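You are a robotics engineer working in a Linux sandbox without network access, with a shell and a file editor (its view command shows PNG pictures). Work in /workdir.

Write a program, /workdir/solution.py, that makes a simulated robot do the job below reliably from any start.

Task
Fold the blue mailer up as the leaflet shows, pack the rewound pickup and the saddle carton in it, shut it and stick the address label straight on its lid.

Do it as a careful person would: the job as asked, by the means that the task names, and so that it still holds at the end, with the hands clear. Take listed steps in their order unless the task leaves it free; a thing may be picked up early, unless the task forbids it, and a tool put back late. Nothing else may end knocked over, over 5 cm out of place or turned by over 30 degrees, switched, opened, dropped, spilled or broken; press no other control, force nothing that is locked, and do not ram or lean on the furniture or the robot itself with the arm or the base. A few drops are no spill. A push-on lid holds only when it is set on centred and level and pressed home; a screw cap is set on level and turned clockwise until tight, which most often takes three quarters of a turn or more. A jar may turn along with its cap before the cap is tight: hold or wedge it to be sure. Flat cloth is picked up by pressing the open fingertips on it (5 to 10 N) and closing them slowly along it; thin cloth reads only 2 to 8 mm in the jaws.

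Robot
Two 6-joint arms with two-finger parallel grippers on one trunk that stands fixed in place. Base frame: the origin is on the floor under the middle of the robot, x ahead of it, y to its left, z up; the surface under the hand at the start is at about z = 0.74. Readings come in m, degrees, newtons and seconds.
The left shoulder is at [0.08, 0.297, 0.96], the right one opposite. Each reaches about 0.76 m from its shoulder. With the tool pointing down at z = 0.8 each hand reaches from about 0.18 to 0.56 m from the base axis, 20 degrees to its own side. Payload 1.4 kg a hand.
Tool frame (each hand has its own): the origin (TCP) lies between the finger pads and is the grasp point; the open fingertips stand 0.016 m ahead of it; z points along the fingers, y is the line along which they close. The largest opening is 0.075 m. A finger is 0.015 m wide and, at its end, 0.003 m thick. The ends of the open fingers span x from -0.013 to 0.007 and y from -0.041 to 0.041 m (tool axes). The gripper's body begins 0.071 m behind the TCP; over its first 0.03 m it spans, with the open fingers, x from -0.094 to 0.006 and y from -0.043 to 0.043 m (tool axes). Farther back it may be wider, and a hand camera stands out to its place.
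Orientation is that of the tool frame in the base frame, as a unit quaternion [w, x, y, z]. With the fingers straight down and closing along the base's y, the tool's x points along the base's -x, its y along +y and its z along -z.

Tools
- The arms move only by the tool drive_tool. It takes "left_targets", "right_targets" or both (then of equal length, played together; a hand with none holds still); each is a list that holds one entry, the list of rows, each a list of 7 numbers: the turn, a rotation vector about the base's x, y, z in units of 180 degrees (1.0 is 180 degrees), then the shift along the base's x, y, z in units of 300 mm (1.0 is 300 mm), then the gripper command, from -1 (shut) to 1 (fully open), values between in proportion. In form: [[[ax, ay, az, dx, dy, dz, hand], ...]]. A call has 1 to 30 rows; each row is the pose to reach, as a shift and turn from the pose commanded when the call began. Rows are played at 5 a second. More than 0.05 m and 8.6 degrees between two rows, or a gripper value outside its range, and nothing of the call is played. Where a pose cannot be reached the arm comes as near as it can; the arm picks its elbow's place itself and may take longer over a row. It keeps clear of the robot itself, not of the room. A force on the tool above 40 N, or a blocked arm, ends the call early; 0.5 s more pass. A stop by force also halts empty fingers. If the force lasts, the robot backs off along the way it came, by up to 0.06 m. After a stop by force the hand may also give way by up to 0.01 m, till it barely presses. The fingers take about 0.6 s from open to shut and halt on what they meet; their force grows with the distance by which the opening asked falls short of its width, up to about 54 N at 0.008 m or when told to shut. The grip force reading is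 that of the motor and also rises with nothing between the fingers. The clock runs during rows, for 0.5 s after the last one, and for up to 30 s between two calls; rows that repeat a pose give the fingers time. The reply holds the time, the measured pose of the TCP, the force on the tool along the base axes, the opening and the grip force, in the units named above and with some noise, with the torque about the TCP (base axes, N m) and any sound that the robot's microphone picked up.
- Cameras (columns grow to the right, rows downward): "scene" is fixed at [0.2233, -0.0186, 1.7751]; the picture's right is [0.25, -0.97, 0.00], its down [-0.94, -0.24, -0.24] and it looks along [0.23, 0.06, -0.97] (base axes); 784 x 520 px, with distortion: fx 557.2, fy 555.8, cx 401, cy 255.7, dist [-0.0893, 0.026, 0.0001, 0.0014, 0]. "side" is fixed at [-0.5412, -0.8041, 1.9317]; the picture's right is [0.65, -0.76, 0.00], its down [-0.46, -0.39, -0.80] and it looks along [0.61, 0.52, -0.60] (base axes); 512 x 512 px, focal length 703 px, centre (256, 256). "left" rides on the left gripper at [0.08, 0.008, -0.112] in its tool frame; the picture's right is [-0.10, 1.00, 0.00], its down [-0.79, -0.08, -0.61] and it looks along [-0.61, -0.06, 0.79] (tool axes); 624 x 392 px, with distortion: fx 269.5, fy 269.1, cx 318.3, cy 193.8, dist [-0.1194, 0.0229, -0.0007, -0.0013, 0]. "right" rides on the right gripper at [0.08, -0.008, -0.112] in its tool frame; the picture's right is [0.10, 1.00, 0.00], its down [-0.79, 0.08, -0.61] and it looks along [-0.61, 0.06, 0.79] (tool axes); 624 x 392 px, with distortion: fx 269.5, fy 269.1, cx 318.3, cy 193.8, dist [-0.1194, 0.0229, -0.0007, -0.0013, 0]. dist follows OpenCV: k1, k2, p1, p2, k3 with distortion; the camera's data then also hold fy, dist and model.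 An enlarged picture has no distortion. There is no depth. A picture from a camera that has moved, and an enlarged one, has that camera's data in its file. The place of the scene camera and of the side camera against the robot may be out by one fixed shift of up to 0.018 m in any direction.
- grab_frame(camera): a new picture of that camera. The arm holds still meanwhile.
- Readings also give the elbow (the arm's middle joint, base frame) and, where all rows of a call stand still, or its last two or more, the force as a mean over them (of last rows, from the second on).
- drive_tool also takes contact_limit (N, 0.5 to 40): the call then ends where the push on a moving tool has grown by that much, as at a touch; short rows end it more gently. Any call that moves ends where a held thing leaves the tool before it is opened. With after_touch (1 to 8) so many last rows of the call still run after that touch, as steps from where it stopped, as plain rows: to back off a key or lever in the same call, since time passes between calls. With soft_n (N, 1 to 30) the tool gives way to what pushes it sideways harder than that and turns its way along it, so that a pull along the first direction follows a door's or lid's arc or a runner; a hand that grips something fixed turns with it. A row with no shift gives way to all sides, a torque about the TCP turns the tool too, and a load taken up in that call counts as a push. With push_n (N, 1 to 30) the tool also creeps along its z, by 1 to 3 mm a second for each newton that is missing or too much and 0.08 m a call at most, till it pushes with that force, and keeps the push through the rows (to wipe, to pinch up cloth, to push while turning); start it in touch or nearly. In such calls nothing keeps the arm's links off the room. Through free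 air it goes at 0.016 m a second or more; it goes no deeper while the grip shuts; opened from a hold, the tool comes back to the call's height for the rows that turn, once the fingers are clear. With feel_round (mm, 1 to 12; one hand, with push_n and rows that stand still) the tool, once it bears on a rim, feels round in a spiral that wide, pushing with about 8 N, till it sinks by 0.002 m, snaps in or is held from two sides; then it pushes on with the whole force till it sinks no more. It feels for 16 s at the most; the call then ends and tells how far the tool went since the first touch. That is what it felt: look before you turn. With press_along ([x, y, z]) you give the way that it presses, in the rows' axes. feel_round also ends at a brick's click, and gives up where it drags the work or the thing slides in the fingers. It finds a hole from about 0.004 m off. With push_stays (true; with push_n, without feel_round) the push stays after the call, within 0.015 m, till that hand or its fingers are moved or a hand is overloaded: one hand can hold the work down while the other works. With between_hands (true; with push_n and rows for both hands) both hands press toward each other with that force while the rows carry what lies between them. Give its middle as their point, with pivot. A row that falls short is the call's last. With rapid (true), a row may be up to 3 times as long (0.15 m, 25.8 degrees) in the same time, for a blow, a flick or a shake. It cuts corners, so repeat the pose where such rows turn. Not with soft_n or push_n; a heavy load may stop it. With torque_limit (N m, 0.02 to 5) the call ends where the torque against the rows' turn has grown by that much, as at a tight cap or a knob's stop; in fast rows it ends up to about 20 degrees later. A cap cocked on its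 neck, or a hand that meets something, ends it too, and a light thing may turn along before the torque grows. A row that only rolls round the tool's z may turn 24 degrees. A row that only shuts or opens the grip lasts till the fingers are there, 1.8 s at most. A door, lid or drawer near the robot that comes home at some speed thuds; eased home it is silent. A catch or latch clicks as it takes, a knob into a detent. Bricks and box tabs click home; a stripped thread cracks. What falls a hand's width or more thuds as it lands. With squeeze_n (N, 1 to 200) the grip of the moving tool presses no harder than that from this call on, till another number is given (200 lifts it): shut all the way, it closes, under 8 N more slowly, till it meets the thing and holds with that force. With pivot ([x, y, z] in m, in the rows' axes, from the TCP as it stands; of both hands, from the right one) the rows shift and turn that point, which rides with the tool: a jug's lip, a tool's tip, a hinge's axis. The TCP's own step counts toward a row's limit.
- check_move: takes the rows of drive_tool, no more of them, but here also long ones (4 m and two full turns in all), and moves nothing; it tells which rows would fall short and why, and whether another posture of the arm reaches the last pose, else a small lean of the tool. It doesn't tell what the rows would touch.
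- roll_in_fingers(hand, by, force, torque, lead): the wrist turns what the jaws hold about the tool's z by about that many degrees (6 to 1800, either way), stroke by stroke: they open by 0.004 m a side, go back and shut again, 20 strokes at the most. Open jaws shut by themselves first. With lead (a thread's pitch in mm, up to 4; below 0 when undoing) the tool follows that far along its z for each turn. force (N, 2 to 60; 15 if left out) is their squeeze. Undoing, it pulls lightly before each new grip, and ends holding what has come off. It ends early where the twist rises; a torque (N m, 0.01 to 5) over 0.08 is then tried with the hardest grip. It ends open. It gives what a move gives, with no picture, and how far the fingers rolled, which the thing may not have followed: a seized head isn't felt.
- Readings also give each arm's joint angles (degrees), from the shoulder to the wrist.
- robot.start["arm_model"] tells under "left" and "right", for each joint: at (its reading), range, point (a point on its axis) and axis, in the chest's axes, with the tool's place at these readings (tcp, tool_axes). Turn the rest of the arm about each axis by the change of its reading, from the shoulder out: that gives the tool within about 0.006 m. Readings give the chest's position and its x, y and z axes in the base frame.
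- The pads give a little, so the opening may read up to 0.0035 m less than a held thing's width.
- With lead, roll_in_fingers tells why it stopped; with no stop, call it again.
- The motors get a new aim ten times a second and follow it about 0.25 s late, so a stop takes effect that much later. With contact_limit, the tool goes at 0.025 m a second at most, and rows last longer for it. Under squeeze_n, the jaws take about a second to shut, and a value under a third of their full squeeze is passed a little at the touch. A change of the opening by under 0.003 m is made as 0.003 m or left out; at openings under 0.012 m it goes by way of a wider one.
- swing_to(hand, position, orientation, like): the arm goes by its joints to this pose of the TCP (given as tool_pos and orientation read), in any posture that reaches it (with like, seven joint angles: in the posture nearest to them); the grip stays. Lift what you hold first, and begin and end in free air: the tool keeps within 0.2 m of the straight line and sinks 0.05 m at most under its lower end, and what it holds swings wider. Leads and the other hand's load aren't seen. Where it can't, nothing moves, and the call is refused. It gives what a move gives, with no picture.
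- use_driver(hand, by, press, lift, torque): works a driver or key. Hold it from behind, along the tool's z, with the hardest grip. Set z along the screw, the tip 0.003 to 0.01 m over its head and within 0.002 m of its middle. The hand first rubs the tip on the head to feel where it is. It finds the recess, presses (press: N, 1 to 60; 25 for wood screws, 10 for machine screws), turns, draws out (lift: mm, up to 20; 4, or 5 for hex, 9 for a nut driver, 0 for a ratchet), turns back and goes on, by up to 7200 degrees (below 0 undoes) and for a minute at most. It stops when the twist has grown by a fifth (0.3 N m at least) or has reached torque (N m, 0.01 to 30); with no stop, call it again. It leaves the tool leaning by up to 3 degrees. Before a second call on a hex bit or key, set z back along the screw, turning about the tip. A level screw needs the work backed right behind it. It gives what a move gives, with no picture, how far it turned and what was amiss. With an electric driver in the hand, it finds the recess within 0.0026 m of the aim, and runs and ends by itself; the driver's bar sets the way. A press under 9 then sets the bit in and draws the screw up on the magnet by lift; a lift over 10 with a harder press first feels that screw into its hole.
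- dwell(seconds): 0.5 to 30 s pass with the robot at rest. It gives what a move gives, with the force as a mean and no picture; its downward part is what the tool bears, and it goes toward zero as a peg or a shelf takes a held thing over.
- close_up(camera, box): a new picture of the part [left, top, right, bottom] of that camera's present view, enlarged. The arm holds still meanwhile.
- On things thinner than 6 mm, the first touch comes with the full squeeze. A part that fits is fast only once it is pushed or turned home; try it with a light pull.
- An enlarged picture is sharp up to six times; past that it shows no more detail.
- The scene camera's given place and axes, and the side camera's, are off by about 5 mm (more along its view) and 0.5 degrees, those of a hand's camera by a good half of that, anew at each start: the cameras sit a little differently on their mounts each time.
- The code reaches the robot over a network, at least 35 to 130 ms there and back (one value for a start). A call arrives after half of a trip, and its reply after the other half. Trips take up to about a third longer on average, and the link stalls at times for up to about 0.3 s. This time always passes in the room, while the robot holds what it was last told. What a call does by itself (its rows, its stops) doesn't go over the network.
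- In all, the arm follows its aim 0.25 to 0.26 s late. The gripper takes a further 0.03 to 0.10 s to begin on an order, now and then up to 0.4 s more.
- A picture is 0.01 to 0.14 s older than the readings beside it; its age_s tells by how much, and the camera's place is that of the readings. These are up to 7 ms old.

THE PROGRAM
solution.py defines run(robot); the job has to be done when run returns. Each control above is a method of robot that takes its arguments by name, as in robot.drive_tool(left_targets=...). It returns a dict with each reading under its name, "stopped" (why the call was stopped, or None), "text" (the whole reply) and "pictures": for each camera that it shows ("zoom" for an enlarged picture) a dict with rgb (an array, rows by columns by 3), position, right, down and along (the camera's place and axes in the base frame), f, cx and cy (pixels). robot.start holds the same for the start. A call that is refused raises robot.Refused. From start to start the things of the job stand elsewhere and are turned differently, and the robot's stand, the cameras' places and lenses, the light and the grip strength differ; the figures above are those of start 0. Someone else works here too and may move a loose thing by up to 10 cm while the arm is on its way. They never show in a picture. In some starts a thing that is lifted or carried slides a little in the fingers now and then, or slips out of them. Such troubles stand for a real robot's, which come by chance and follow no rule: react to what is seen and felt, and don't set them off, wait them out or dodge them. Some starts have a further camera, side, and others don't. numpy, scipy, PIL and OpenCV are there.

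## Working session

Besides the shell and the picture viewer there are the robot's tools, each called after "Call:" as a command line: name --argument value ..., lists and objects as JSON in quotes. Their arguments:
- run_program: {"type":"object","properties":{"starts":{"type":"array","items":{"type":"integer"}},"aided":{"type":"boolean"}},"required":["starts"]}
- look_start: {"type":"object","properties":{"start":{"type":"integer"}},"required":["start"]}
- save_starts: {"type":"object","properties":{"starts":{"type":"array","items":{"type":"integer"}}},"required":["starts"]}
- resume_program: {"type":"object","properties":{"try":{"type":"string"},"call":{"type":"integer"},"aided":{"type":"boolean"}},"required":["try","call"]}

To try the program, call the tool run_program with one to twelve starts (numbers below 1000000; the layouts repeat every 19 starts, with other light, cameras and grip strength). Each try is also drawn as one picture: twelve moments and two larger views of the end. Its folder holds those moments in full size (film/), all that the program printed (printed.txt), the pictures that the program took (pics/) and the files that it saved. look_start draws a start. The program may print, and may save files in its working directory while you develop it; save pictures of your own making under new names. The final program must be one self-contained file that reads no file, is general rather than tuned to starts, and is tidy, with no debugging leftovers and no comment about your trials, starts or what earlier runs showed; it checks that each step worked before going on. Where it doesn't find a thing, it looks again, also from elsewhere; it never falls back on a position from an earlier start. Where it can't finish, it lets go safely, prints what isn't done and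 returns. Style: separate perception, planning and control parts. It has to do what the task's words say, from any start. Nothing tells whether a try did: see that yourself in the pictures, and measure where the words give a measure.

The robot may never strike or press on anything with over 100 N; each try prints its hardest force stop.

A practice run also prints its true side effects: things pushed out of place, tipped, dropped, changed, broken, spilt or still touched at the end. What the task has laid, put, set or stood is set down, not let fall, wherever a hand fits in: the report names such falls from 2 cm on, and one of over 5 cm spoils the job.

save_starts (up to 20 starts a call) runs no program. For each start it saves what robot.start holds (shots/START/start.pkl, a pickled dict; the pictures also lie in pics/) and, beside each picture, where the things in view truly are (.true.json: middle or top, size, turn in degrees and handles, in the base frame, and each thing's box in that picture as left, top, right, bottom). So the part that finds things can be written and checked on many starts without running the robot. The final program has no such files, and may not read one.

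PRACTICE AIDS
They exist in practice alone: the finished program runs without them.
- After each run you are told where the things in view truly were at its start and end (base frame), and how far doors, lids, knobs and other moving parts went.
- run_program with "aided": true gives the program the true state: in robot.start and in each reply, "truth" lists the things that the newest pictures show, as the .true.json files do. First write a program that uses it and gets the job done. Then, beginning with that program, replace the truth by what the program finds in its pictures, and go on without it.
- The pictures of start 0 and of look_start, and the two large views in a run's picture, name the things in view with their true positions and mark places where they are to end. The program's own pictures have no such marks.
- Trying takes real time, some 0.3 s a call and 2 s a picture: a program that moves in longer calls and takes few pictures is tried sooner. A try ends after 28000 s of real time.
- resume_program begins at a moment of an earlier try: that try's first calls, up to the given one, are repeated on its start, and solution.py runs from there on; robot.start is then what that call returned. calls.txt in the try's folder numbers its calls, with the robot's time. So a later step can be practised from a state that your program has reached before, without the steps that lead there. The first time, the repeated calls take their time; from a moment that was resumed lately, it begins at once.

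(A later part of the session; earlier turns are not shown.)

View /tmp/m.png

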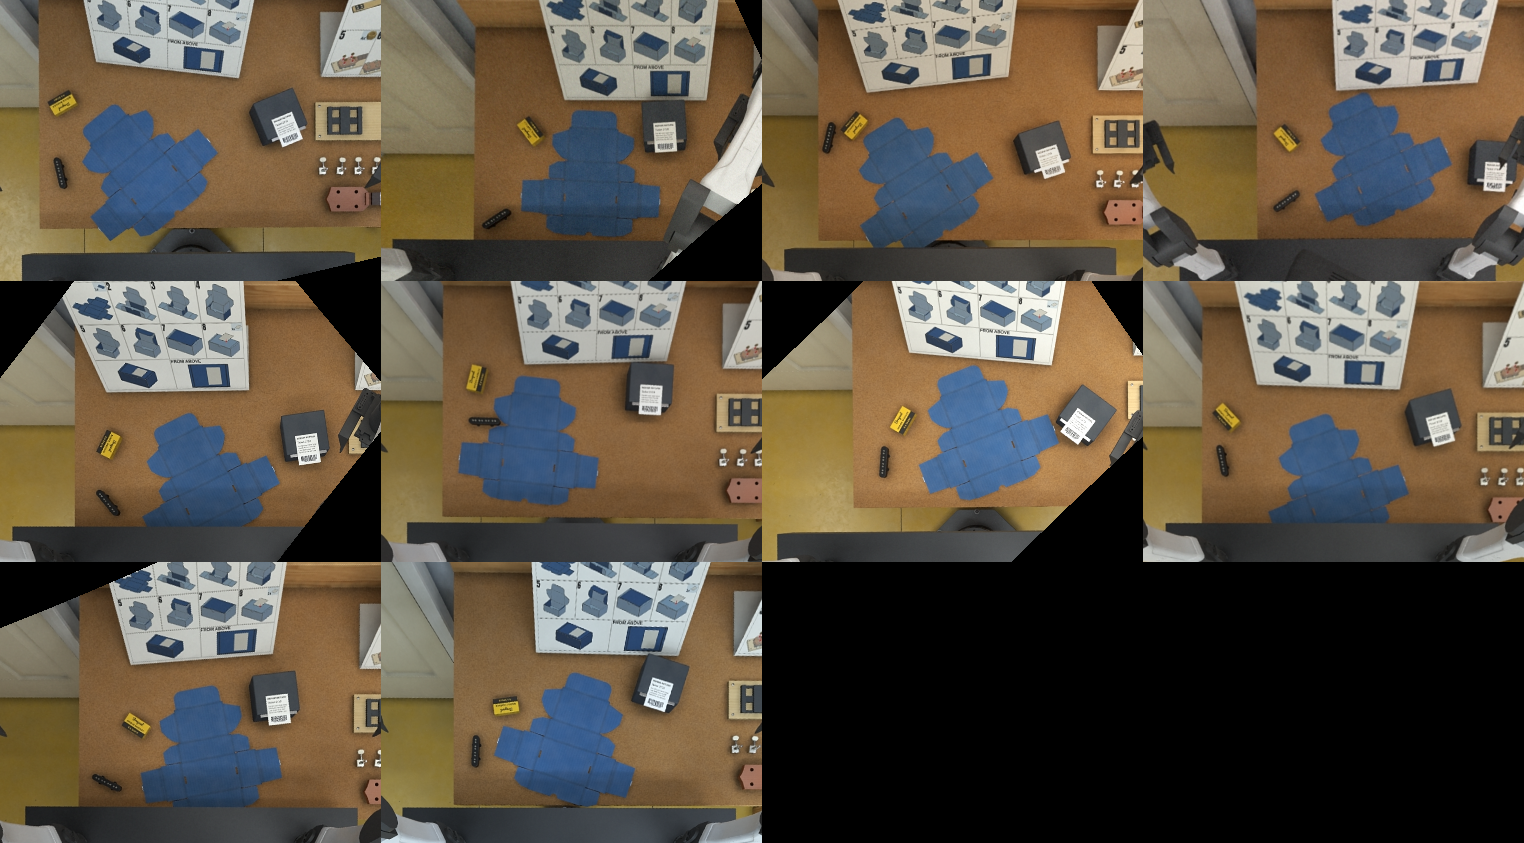

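```bash
cd /workdir && ls && wc -l src/*.py dev/*.py | tail -60
```

```text
__pycache__
dev
pics
runs
shots
solution.py
src
start0
    93 src/10_geometry.py
   130 src/20_things.py
   136 src/30_arm.py
   227 src/40_perception.py
   167 src/50_planning.py
   184 src/55_strokes.py
   110 src/60_control.py
    23 dev/a1.py
    17 dev/a2.py
    14 dev/a3.py
    27 dev/a4.py
    52 dev/a5.py
    18 dev/a6.py
    21 dev/a7.py
    14 dev/a8.py
    50 dev/a9.py
   162 dev/cal.py
    18 dev/dry.py
    18 dev/e1.py
    28 dev/e10.py
    25 dev/e11.py
    22 dev/e12.py
    22 dev/e13.py
    12 dev/e14.py
    14 dev/e15.py
    13 dev/e16.py
    12 dev/e17.py
     9 dev/e18.py
     6 dev/e19.py
    24 dev/e2.py
    26 dev/e3.py
    23 dev/e4.py
     3 dev/e5.py
    27 dev/e6.py
    27 dev/e7.py
    26 dev/e8.py
    20 dev/e9.py
    21 dev/fake.py
    23 dev/geom0.py
    57 dev/harness.py
    91 dev/lib0.py
    43 dev/lib1.py
    47 dev/lib2.py
    27 dev/lib3.py
    13 dev/mont.py
    17 dev/t1.py
  2159 total
```

```bash
cd /workdir && cat src/10_geometry.py src/20_things.py
```

```text
"""Fold a roll-end mailer, pack two things in it, shut it and label it.

Lengths are in millimetres, joint angles in radians and all other angles in degrees.
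The mailer's own frame has X to the right, Y from the front wall to the lid and Z up.
"""
import itertools

import cv2
import numpy as np
from scipy.optimize import least_squares
from scipy.sparse.csgraph import dijkstra
from scipy.spatial.transform import Rotation

X, Y, Z = np.eye(3)
HANDS = ("left", "right")
SIDE = {"left": -1, "right": 1}


class Trouble(Exception):
    """A step cannot be done or did not work."""


# ======================================================================================
# Geometry
# ======================================================================================

def sin(degrees):
    return np.sin(np.radians(degrees))


def cos(degrees):
    return np.cos(np.radians(degrees))


def unit(v):
    v = np.asarray(v, float)
    return v / np.linalg.norm(v, axis=-1, keepdims=True)


def turn(axis, degrees):
    return cv2.Rodrigues(unit(axis) * np.radians(degrees))[0]


def pose(position=(0, 0, 0), axes=np.eye(3)):
    position, axes = np.asarray(position, float), np.asarray(axes, float)
    frame = np.zeros(np.broadcast_shapes(position.shape[:-1], axes.shape[:-2]) + (4, 4))
    frame[..., :3, :3], frame[..., :3, 3], frame[..., 3, 3] = axes, position, 1
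    return frame


def small_motion(x):
    """The pose for a shift x[:3] and a rotation vector x[3:6] in degrees."""
    return pose(x[:3], cv2.Rodrigues(np.radians(np.array(x[3:6], float)))[0])


def flat_pose(x, y, yaw, z):
    return pose((x, y, z), turn(Z, yaw))


def yaw_of(frame):
    return np.degrees(np.arctan2(frame[1, 0], frame[0, 0]))


def wrap(angle, period=360):
    return (angle + period / 2) % period - period / 2


def apply(frame, points):
    return np.asarray(points, float) @ frame[:3, :3].T + frame[:3, 3]


def inverse(frame):
    return np.linalg.inv(frame)


def turn_between(a, b):
    """The rotation vector, in degrees, that takes the axes of pose a to those of pose b."""
    return np.degrees(Rotation.from_matrix(b[..., :3, :3] @ np.swapaxes(a[..., :3, :3], -1, -2)).as_rotvec())


def blend(a, b, share):
    axes = cv2.Rodrigues(np.radians(turn_between(a, b)) * share)[0] @ a[:3, :3]
    return pose(a[:3, 3] * (1 - share) + b[:3, 3] * share, axes)


def arc(centre, radius, first, last, count):
    return [(centre[0] + radius * cos(a), centre[1] + radius * sin(a)) for a in np.linspace(first, last, count)]


def rectangle(x0, x1, y0, y1):
    return [(x0, y0), (x1, y0), (x1, y1), (x0, y1)]


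# ======================================================================================
# Models of the things
# ======================================================================================

TABLE = 740.0
CARD = 2.6
HALF_WIDTH, HALF_DEPTH, WALL = 83.3, 51.5, 58.0
FULL_FOLD = 141.0


class Panel:
    """A flat piece of the blank: its outline there, and the crease that joins it to its parent."""

    def __init__(self, parent, hinge, outward, outline):
        self.parent = parent
        self.hinge = np.array([*hinge, CARD / 2])
        self.outward = np.array([*outward, 0.0])
        self.axis = np.cross(self.outward, Z)
        self.outline = np.array(outline, float)
        if cv2.contourArea(self.outline.astype(np.float32), oriented=True) < 0:
            self.outline = self.outline[::-1]
        hull = cv2.convexHull(self.outline.astype(np.float32))[:, 0].astype(float)
        along = unit(np.roll(hull, -1, 0) - hull)
        self.normals = np.c_[along[:, 1], -along[:, 0]]
        self.limits = (self.normals * hull).sum(1)
        on_crease = np.abs((self.outline - hinge) @ outward) < 1
        self.stiffness = 0.021 * np.ptp(self.outline[on_crease] @ self.axis[:2]) if parent else 0.0


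def cut_panels():
    def mirrored(half):
        return half + [(-x, y) for x, y in half[::-1] if x > 0.01]

    panels = {
        "base": Panel(None, (0, 0), (0, 1), rectangle(-HALF_WIDTH, HALF_WIDTH, -HALF_DEPTH, HALF_DEPTH)),
        "front": Panel("base", (0, -HALF_DEPTH), (0, -1),
                       mirrored(arc((0, -109.6), 11, 90, 0, 5) + [(80, -109.6), (80, -HALF_DEPTH)])),
        "back": Panel("base", (0, HALF_DEPTH), (0, 1), rectangle(-80, 80, HALF_DEPTH, 109.4)),
        "lid": Panel("back", (0, 109.4), (0, 1), rectangle(-72.5, 72.5, 109.4, 209.4)),
        "tuck": Panel("lid", (0, 209.4), (0, 1), mirrored([(67.3, 209.4)] + arc((46.3, 240.3), 21, 0, 90, 5))),
    }
    ear = [(80, 55), (123.5, 55), (127.5, 59), (127.5, 92), (102, 106), (80, 107.3)]
    wing = [(72.5, 112.5), (79, 113.5), (86, 116.5), (94.5, 122.3), (103, 130.5), (113, 143.5), (121, 155),
            (121, 185.5), (72.5, 202.5)]
    for name, s in SIDE.items():
        def add(part, parent, hinge_x, outline):
            panels[f"{name} {part}"] = Panel(parent, (s * hinge_x, 0), (s, 0), [(s * x, y) for x, y in outline])
        add("front ear", "front", 80, [(x, -y) for x, y in ear])
        add("back ear", "back", 80, ear)
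        add("outer", "base", HALF_WIDTH, rectangle(HALF_WIDTH, 141.3, -52.9, 52.9))
        add("top", f"{name} outer", 141.3, rectangle(141.3, 148.1, -48.7, 48.7))
        add("inner", f"{name} top", 148.1, [(148.1, -48.4), (204.3, -45.8), (204.3, 45.8), (148.1, 48.4)])
        add("wing", "lid", 72, wing)
    return panels


PANELS = cut_panels()
CREASES = [name for name in PANELS if name != "base"]


class Mailer:
    """The mailer's place on the table and the angle of each crease."""

    def __init__(self, frame, angles=None):
        self.frame = frame
        self.angles = dict.fromkeys(CREASES, 0.0) | (angles or {})
        self.frames = None

    def folded(self, angles):
        return Mailer(self.frame, self.angles | angles)

    def moved(self, frame):
        return Mailer(frame, self.angles)

    def panel_frames(self):
        """For each panel, the pose that takes its points from the flat blank to the room."""
        if self.frames is None:
            self.frames = {"base": self.frame}
            for name in CREASES:
                panel = PANELS[name]
                axes = turn(panel.axis, self.angles[name])
                self.frames[name] = self.frames[panel.parent] @ pose(panel.hinge - axes @ panel.hinge, axes)
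        return self.frames

    def point(self, x, y, z=0.0):
        return apply(self.frame, (x, y, z))

    def top(self):
        frames = self.panel_frames()
        return max((panel.outline @ frames[name][2, :2]).max() + frames[name][2, 3] for name, panel in PANELS.items()) + CARD

    def direction(self, x, y, z=0.0):
        return self.frame[:3, :3] @ (x, y, z)

    def torque(self, name, angle):
        """What it takes, in N mm, to bend a crease from where it rests to this angle."""
        return PANELS[name].stiffness * np.clip(angle - self.angles[name] + 3, 0, angle / 2 + 6)

    def sprung_back(self, angles, held=False):
        """The mailer after creases were bent to these angles and let go: they keep about half."""
        share = 0.58 if held else 0.52
        return self.folded({name: max(self.angles[name], share * angle - 3) for name, angle in angles.items()})

    def distances(self, points, names=PANELS, within=np.inf):
        """How far each point is from the nearest of these panels; exact up to the given distance."""
        frames = self.panel_frames()
        nearest = np.full(len(points), np.inf, points.dtype)
        for name in names:
            panel, frame = PANELS[name], frames[name].astype(points.dtype)
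            above = np.abs(points @ frame[:3, 2] - frame[:3, 3] @ frame[:3, 2] - CARD / 2) - CARD / 2
            near = np.flatnonzero(above < within)
            flat = frame[:3, :2].T @ (points[near] - frame[:3, 3]).T
            beside = (panel.normals.astype(points.dtype) @ flat - panel.limits.astype(points.dtype)[:, None]).max(0)
            nearest[near] = np.minimum(nearest[near], np.hypot(np.maximum(beside, 0), np.maximum(above[near], 0)))
        return nearest


class Block:
    """A box-shaped thing or obstacle; the frame's origin is its middle."""

    def __init__(self, frame, size):
        self.frame, self.size = frame, np.array(size, float)
        self.top = frame[2, 3] + np.abs(frame[2, :3]) @ self.size / 2

    def distances(self, points):
        frame = self.frame.astype(points.dtype)
        beyond = np.abs(frame[:3, :3].T @ (points - frame[:3, 3]).T) - self.size.astype(points.dtype)[:, None] / 2
        return np.sqrt((np.maximum(beyond, 0) ** 2).sum(0)) + np.minimum(beyond.max(0), 0)
```

```bash
cd /workdir && cat src/30_arm.py src/50_planning.py
```

```text
# ======================================================================================
# Model of the arms
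# ======================================================================================

FINGER_TIP = 16.0
FULL_OPENING = 75.0
SHOULDER_OUT, UPPER_ARM, FOREARM, WRIST, HAND_LENGTH, HAND_OFFSET = 20.0, 264.0, 252.24, 74.0, 166.3, 44.0
FOREARM_BEND = np.radians(13.76)
REAL_JOINTS = [0, 1, 3, 4, 5, 6]
JOINT_STIFFNESS = np.array([78e3, 78e3, 78e3, 11e3, 11e3, 11e3])
DOWN = np.diag([-1.0, 1.0, -1.0])
TIP_IN_TOOL = pose((0, 0, FINGER_TIP))
PLATFORM = Block(pose((0, 0, 868)), (330, 900, 50))


def spin(axis, angles):
    """Rotation matrices about the x, y or z axis (0, 1 or 2) for an array of angles in radians."""
    i, j = (axis + 1) % 3, (axis + 2) % 3
    matrix = np.zeros(np.shape(angles) + (3, 3))
    matrix[..., axis, axis] = 1
    matrix[..., i, i] = matrix[..., j, j] = np.cos(angles)
    matrix[..., j, i], matrix[..., i, j] = np.sin(angles), -np.sin(angles)
    return matrix


def finger_balls():
    """Spheres (x, y, z, radius) that fill both shut fingers, in the frame between the fingertips."""
    balls = []
    for back, thick, heel in ((1.5, 3, -5.5), (6, 3.6, -9), (12, 4.2, -14), (19, 5, -20), (27, 6.5, -27),
                              (36, 11, -33), (47, 15, -42), (60, 20, -56), (74, 22, -82)):
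        for x in np.linspace(heel, 7 - thick / 2, max(2, int((7 - heel) / max(thick, 7)) + 1)):
            balls += [(x, s * (0.045 * back + thick / 2), -back, thick / 2) for s in (-1, 1)]
    return balls


FINGER_BALLS = finger_balls()
HAND_BALLS = np.array(FINGER_BALLS
                      + [(x, y, -104, 15) for x in np.linspace(-81, -7, 4) for y in np.linspace(-30, 30, 4)]
                      + [(-44, 0, -z, 32) for z in (135, 160, 181)] + [(-84, 0, -130, 14)]
                      + [(x, 0, -139, 8) for x in (0, 20, 40, 60)] + [(87, 0, -138, 22)])
SPREAD = np.sign(HAND_BALLS[:, 1]) * (np.arange(len(HAND_BALLS)) < len(FINGER_BALLS)) / 2
LINKS = ((40, 5), (38, 7), (34, 3), (39, 2), (30, 2))
BALL_RADII = np.concatenate([HAND_BALLS[:, 3]] + [np.full(count, radius) for radius, count in LINKS]).astype(np.float32)
BALL_BACK = np.r_[-HAND_BALLS[:, 2], np.full(len(BALL_RADII) - len(HAND_BALLS), 200)].astype(np.float32)


class Arm:
    """Kinematics of one arm. Poses are those of the point between the fingertips."""

    def __init__(self, name, model, chest):
        self.name = name
        self.mirror = -SIDE[name]
        points = 1000 * (np.array(model["point"]) + chest)
        self.root = np.array([points[0, 0], points[0, 1], points[1, 2]])
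        self.limits = np.radians(np.array(model["range"])[REAL_JOINTS])
        self.zero_error = np.zeros(6)

    def skeleton(self, q):
        """Shoulder, elbow, wrist and hand joints, the wrist's axes and the fingertips' pose."""
        heading = spin(2, -self.mirror * q[..., 0])
        upper = q[..., 1]
        fore = upper + q[..., 2] - FOREARM_BEND
        pitch = upper + q[..., 2] + q[..., 3]
        shoulder = self.root + SHOULDER_OUT * heading[..., 0]
        elbow = shoulder + UPPER_ARM * (heading @ spin(1, upper))[..., 2]
        wrist = elbow + FOREARM * (heading @ spin(1, fore))[..., 2]
        wrist_axes = heading @ spin(1, pitch - np.pi)
        hand = wrist - WRIST * wrist_axes[..., 2]
        axes = wrist_axes @ spin(0, self.mirror * (q[..., 4] - np.pi / 2)) @ spin(2, self.mirror * q[..., 5]) @ DOWN
        tip = pose(hand + axes @ (HAND_OFFSET, 0, HAND_LENGTH + FINGER_TIP), axes)
        return shoulder, elbow, wrist, hand, wrist_axes, tip

    def forward(self, q):
        return self.skeleton(q)[-1]

    def solve(self, tip):
        """Joint angles for poses of the fingertips, and how many degrees they stay within the limits."""
        axes = tip[..., :3, :3]
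        hand = tip[..., :3, 3] - axes @ (HAND_OFFSET, 0, HAND_LENGTH + FINGER_TIP) - self.root
        heading = np.arctan2(hand[..., 1], hand[..., 0])
        local = spin(2, -heading) @ axes @ DOWN
        tilt = np.arctan2(local[..., 0, 2], local[..., 2, 2])
        yaw = np.arcsin(np.clip(-local[..., 1, 2], -1, 1))
        roll = np.arctan2(local[..., 1, 0], local[..., 1, 1])
        out = np.hypot(hand[..., 0], hand[..., 1]) - SHOULDER_OUT + WRIST * np.sin(tilt)
        up = hand[..., 2] + WRIST * np.cos(tilt)
        stretch = (out ** 2 + up ** 2 - UPPER_ARM ** 2 - FOREARM ** 2) / (2 * UPPER_ARM * FOREARM)
        bend = np.arccos(np.clip(stretch, -1, 1))
        upper = np.arctan2(out, up) - np.arctan2(FOREARM * np.sin(bend), UPPER_ARM + FOREARM * np.cos(bend))
        elbow = bend + FOREARM_BEND
        q = np.stack([-self.mirror * heading, upper, elbow, tilt + np.pi - upper - elbow,
                      self.mirror * yaw + np.pi / 2, self.mirror * roll], -1)
        slack = np.degrees(np.minimum(q - self.limits[:, 0], self.limits[:, 1] - q).min(-1))
        slack = np.minimum(slack, np.degrees(np.minimum(bend, np.pi / 2 - np.abs(yaw))) - 12)
        return q, np.where(stretch < 1, slack, -90)

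    def sag(self, q):
        """How far each joint gives under the arm's weight beyond what its motor reads."""
        shoulder, elbow, wrist, hand, axes, tip = self.skeleton(q)
        gripper = tip[..., :3, 3] + tip[..., :3, :3] @ (-42, 0, -116)
        loads = [((shoulder + elbow) / 2, 1.4), ((elbow + wrist) / 2, 1.0), ((wrist + hand) / 2, 0.45),
                 (hand, 0.4), (gripper, 0.7)]

        def moment(joint, axis, carried):
            return sum((np.cross(at - joint, -0.00981 * mass * Z) * axis).sum(-1) for at, mass in carried)

        give = np.zeros(q.shape)
        give[..., 1] = 0.07 * moment(shoulder, axes[..., 1], loads)
        give[..., 3] = 0.6 * moment(wrist, axes[..., 1], loads[2:])
        give[..., 4] = 0.35 * moment(hand, self.mirror * axes[..., 0], loads[4:])
        return np.radians(give)

    def true_joints(self, motor):
        return motor + self.zero_error + self.sag(motor)

    def motor_joints(self, q):
        return q - self.zero_error - self.sag(q)

    def lead(self, q, force):
        """How far the motors must aim beyond these angles for the fingertips to press with a force."""
        moves = self.forward(q + 1e-4 * np.eye(6))[:, :3, 3] - self.forward(q)[:3, 3]
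        return moves @ force / 1e-4 / JOINT_STIFFNESS

    def balls(self, q, opening):
        """Centres of the spheres (BALL_RADII) that fill the fingers, the hand and the arm."""
        shoulder, elbow, wrist, hand, axes, tip = self.skeleton(q)
        local = HAND_BALLS[:, :3] + np.multiply.outer(opening, SPREAD)[..., None] * Y
        centres = [tip[..., None, :3, 3] + local @ np.swapaxes(tip[..., :3, :3], -1, -2)]
        ahead = axes[..., 0]
        hump = elbow + 58 * np.cross(unit(wrist - elbow), axes[..., 1])
        ends = ((shoulder, elbow), (hump, wrist), (wrist, hand), (hand + 40 * ahead, hand + 68 * ahead),
                (wrist + 30 * ahead, wrist + 60 * ahead))
        for (a, b), (_, count) in zip(ends, LINKS):
            share = np.linspace(0, 1, count)[:, None]
            centres.append(a[..., None, :] * (1 - share) + b[..., None, :] * share)
        return np.concatenate(centres, -2).astype(np.float32)
# ======================================================================================
# Planning: clearances, the hand's attitude along a stroke, routes through free air
# ======================================================================================

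CLEAR = np.minimum(2 + 0.08 * BALL_BACK, 11)
CLEAR_IN_TOUCH = np.where(BALL_BACK < 10, -99, np.minimum(0.07 * BALL_BACK - 2, 6))
CLEAR_OF_ROBOT = 14.0
AMPLE = 25.0


class Stop:
    """A station of a stroke: the poses that may serve, and what the hand does and meets there."""

    def __init__(self, poses, mailer, opening=0.0, force=(0, 0, 0), touch=(), ignore=(), cost=0.0, speed=50.0):
        self.poses = np.reshape(poses, (-1, 4, 4))
        self.cost = cost + np.zeros(len(self.poses))
        self.mailer, self.touch, self.ignore = mailer, touch, ignore
        self.opening, self.force, self.speed = opening, np.array(force, float), speed
        self.pose = self.poses[0]


class Room:
    """What the arms have to keep clear of, besides the mailer and each other."""

    def __init__(self):
        self.blocks = {}

    def slack(self, balls, mailer, touch=(), ignore=(), others=None):
        """For each posture, how much more room its spheres have than they need (AMPLE at most)."""
        points = balls.reshape(-1, 3)
        radii, clear, in_touch = (np.tile(a, len(balls)) for a in (BALL_RADII, CLEAR, CLEAR_IN_TOUCH))
        lowest = points[:, 2] - radii - clear
        slack = np.minimum(points[:, 2] - radii - TABLE - (in_touch if "table" in touch else clear), AMPLE)

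        def limit(top, distances, needed):
            low = np.flatnonzero(lowest < top + AMPLE)
            slack[low] = np.minimum(slack[low], distances(points[low], radii[low]) - radii[low] - needed[low])

        limit(PLATFORM.top, lambda at, _: PLATFORM.distances(at), np.maximum(clear, CLEAR_OF_ROBOT))
        for name, block in self.blocks.items():
            if name not in ignore:
                limit(block.top, lambda at, _: block.distances(at), in_touch if name in touch else clear)
        for touched, needed in ((True, in_touch), (False, clear)):
            names = [name for name in PANELS if (name in touch) == touched and name not in ignore]
            limit(mailer.top(), lambda at, r: mailer.distances(at, names, r + AMPLE + 11), needed)
        slack = slack.reshape(len(balls), -1).min(1)
        if others is not None:
            free = np.flatnonzero(slack > -4)
            slack[free] = np.minimum(slack[free], gaps(balls[free], others) - CLEAR_OF_ROBOT)
        return slack


def gaps(balls, others):
    """The least distance between each posture's spheres and those of the other arm's postures."""
    coarse = (BALL_BACK > 30) | (np.arange(len(BALL_BACK)) % 6 == 0)
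    mine, radii = balls[:, coarse] - others[0, 0], BALL_RADII[coarse]
    least = np.full(len(balls), np.inf)
    for other in others[:, coarse] - others[0, 0]:
        low, high = (other - radii[:, None]).min(0), (other + radii[:, None]).max(0)
        near = (np.maximum(low - mine, mine - high).max(-1) < radii + CLEAR_OF_ROBOT + AMPLE)
        points = mine[near]
        squares = (points ** 2).sum(1) + (other ** 2).sum(1)[:, None] - 2 * other @ points.T
        distances = np.full(near.shape, np.inf, np.float32)
        distances[near] = (np.sqrt(np.maximum(squares, 0)) - radii[:, None]).min(0, initial=np.inf)
        least = np.minimum(least, (distances - radii).min(1))
    return least


def rate(arm, room, stop, chosen, others):
    """The cost of some of a stop's poses: its own, and more near joint limits and obstacles."""
    q, joint_slack = arm.solve(stop.poses[chosen])
    cost = stop.cost[chosen] + np.where(joint_slack < 4, np.inf, np.maximum(16 - joint_slack, 0) ** 2 / 60)
    open_ = np.flatnonzero(np.isfinite(cost))
    if len(open_):
        slack = room.slack(arm.balls(q[open_], stop.opening), stop.mailer, stop.touch, stop.ignore, others)
        cost[open_] += np.where(slack < -3, np.inf, np.maximum(10 - slack, 0) ** 2 / 60 + np.maximum(-slack, 0) * 2)
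    return cost


def plan_stroke(arm, room, stops, others=None):
    """Choose a pose at each stop so that the hand keeps clear and turns little; gives the cost."""
    trail, total, before = [], None, None
    for stop in stops:
        axes = stop.poses[:, :3, :3].reshape(-1, 9).astype(np.float32)
        if before is None:
            best, came = np.zeros(len(axes)), np.zeros(len(axes), int)
        else:
            squares = np.maximum(3 - axes @ before.T, 0) * 3283
            through = np.where(squares < 33 ** 2, squares / 500 + np.sqrt(squares) / 40, np.inf) + total
            best, came = through.min(1), through.argmin(1)
        chosen = np.flatnonzero(np.isfinite(best + stop.cost))
        cost = best[chosen] + rate(arm, room, stop, chosen, others)
        keep = np.argsort(cost)[:min(np.isfinite(cost).sum(), 700)]
        if not len(keep):
            return np.inf
        chosen, total = chosen[keep], cost[keep].astype(np.float32)
        trail.append((chosen, came[chosen]))
        before = axes[chosen]
    place = 0
    for stop, (chosen, came) in zip(stops[::-1], trail[::-1]):
        stop.pose, place = stop.poses[chosen[place]], came[place]
    return float(total[0]) / len(stops)


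def plan_route(arm, room, mailer, start, goal, others):
    """A way through free air between two (pose, opening) pairs, as stops; slow where it is narrow."""
    def state(tip, opening):
        return np.r_[arm.solve(tip)[0], opening]

    def slack(states):
        return room.slack(arm.balls(states[:, :6], states[:, 6]), mailer, others=others)

    def places(states):
        return arm.forward(states[:, :6])[:, :3, 3]

    def leg(a, b):
        states = a + (b - a) * np.linspace(0, 1, int(np.linalg.norm((b - a) * weights) / 7) + 2)[:, None]
        from_ends = np.linalg.norm(places(states)[:, None] - places(ends), axis=-1)
        needed = np.minimum((np.minimum(end_slack, 6) - 1.5 + 0.15 * from_ends).min(1), 6)
        room_left = slack(states)
        return (states, room_left) if (room_left >= needed).all() else None

    weights = np.array([380, 380, 330, 240, 190, 110, 0.6])
    ends = np.array([state(*start), state(*goal)])
    end_slack = slack(ends)
    random = np.random.default_rng(0)
    nodes = list(ends)
    for (tip, opening), away in itertools.product((start, goal), (20, 50, 100, 170)):
        for way in (-tip[:3, 2], Z, unit(Z - tip[:3, 2]), unit(Z + arm.mirror * Y), unit(Z - X)):
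            nodes.append(state(pose(tip[:3, 3] + away * way, tip[:3, :3]), opening))
    spots = random.uniform((250, 60, 880), (480, 400, 1060), (60, 3)) * (1, arm.mirror, 1)
    nodes += [state(natural_pose(arm, spot, *random.normal(0, (20, 20, 50))), goal[1]) for spot in spots]
    nodes = np.array(nodes)
    usable = (arm.solve(arm.forward(nodes[:, :6]))[1] > 3) & (slack(nodes) > 1)
    nodes = nodes[usable | (np.arange(len(nodes)) < 2)]
    lengths = np.linalg.norm((nodes[:, None] - nodes) * weights, axis=-1) + 25
    legs = {}
    for _ in range(400):
        before = dijkstra(lengths, indices=1, return_predecessors=True)[1]
        if before[0] < 0:
            break
        way = [0]
        for _ in nodes:
            way += [before[way[-1]]] * int(way[-1] != 1)
        for pair in zip(way, way[1:]):
            if pair not in legs:
                legs[pair] = leg(*nodes[list(pair)])
            if legs[pair] is None:
                lengths[pair] = lengths[pair[::-1]] = 0
                break
        else:
            stops = []
            for states, room_left in (legs[pair] for pair in zip(way, way[1:])):
                speeds = np.clip(50 + 9 * np.array([room_left[max(i - 5, 0):i + 6].min() for i in range(len(states))]), 45, 260)
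                speeds[-2:] = np.minimum(speeds[-2:], 60)
                stops += [Stop(tip, mailer, opening, speed=speed)
                          for tip, opening, speed in zip(arm.forward(states[:, :6]), states[:, 6], speeds)][1:]
            return stops
    raise Trouble(f"no free way for the {arm.name} arm")


def natural_pose(arm, position, pitch=0.0, sideways=0.0, roll=0.0):
    """Fingers down in the arm's own plane, then pitched outward, swung sideways and rolled."""
    heading = np.degrees(np.arctan2(*(np.asarray(position)[:2] - arm.root[:2])[::-1]))
    return pose(position, turn(Z, heading) @ turn(Y, -pitch) @ turn(X, sideways) @ turn(Z, roll) @ DOWN)
```

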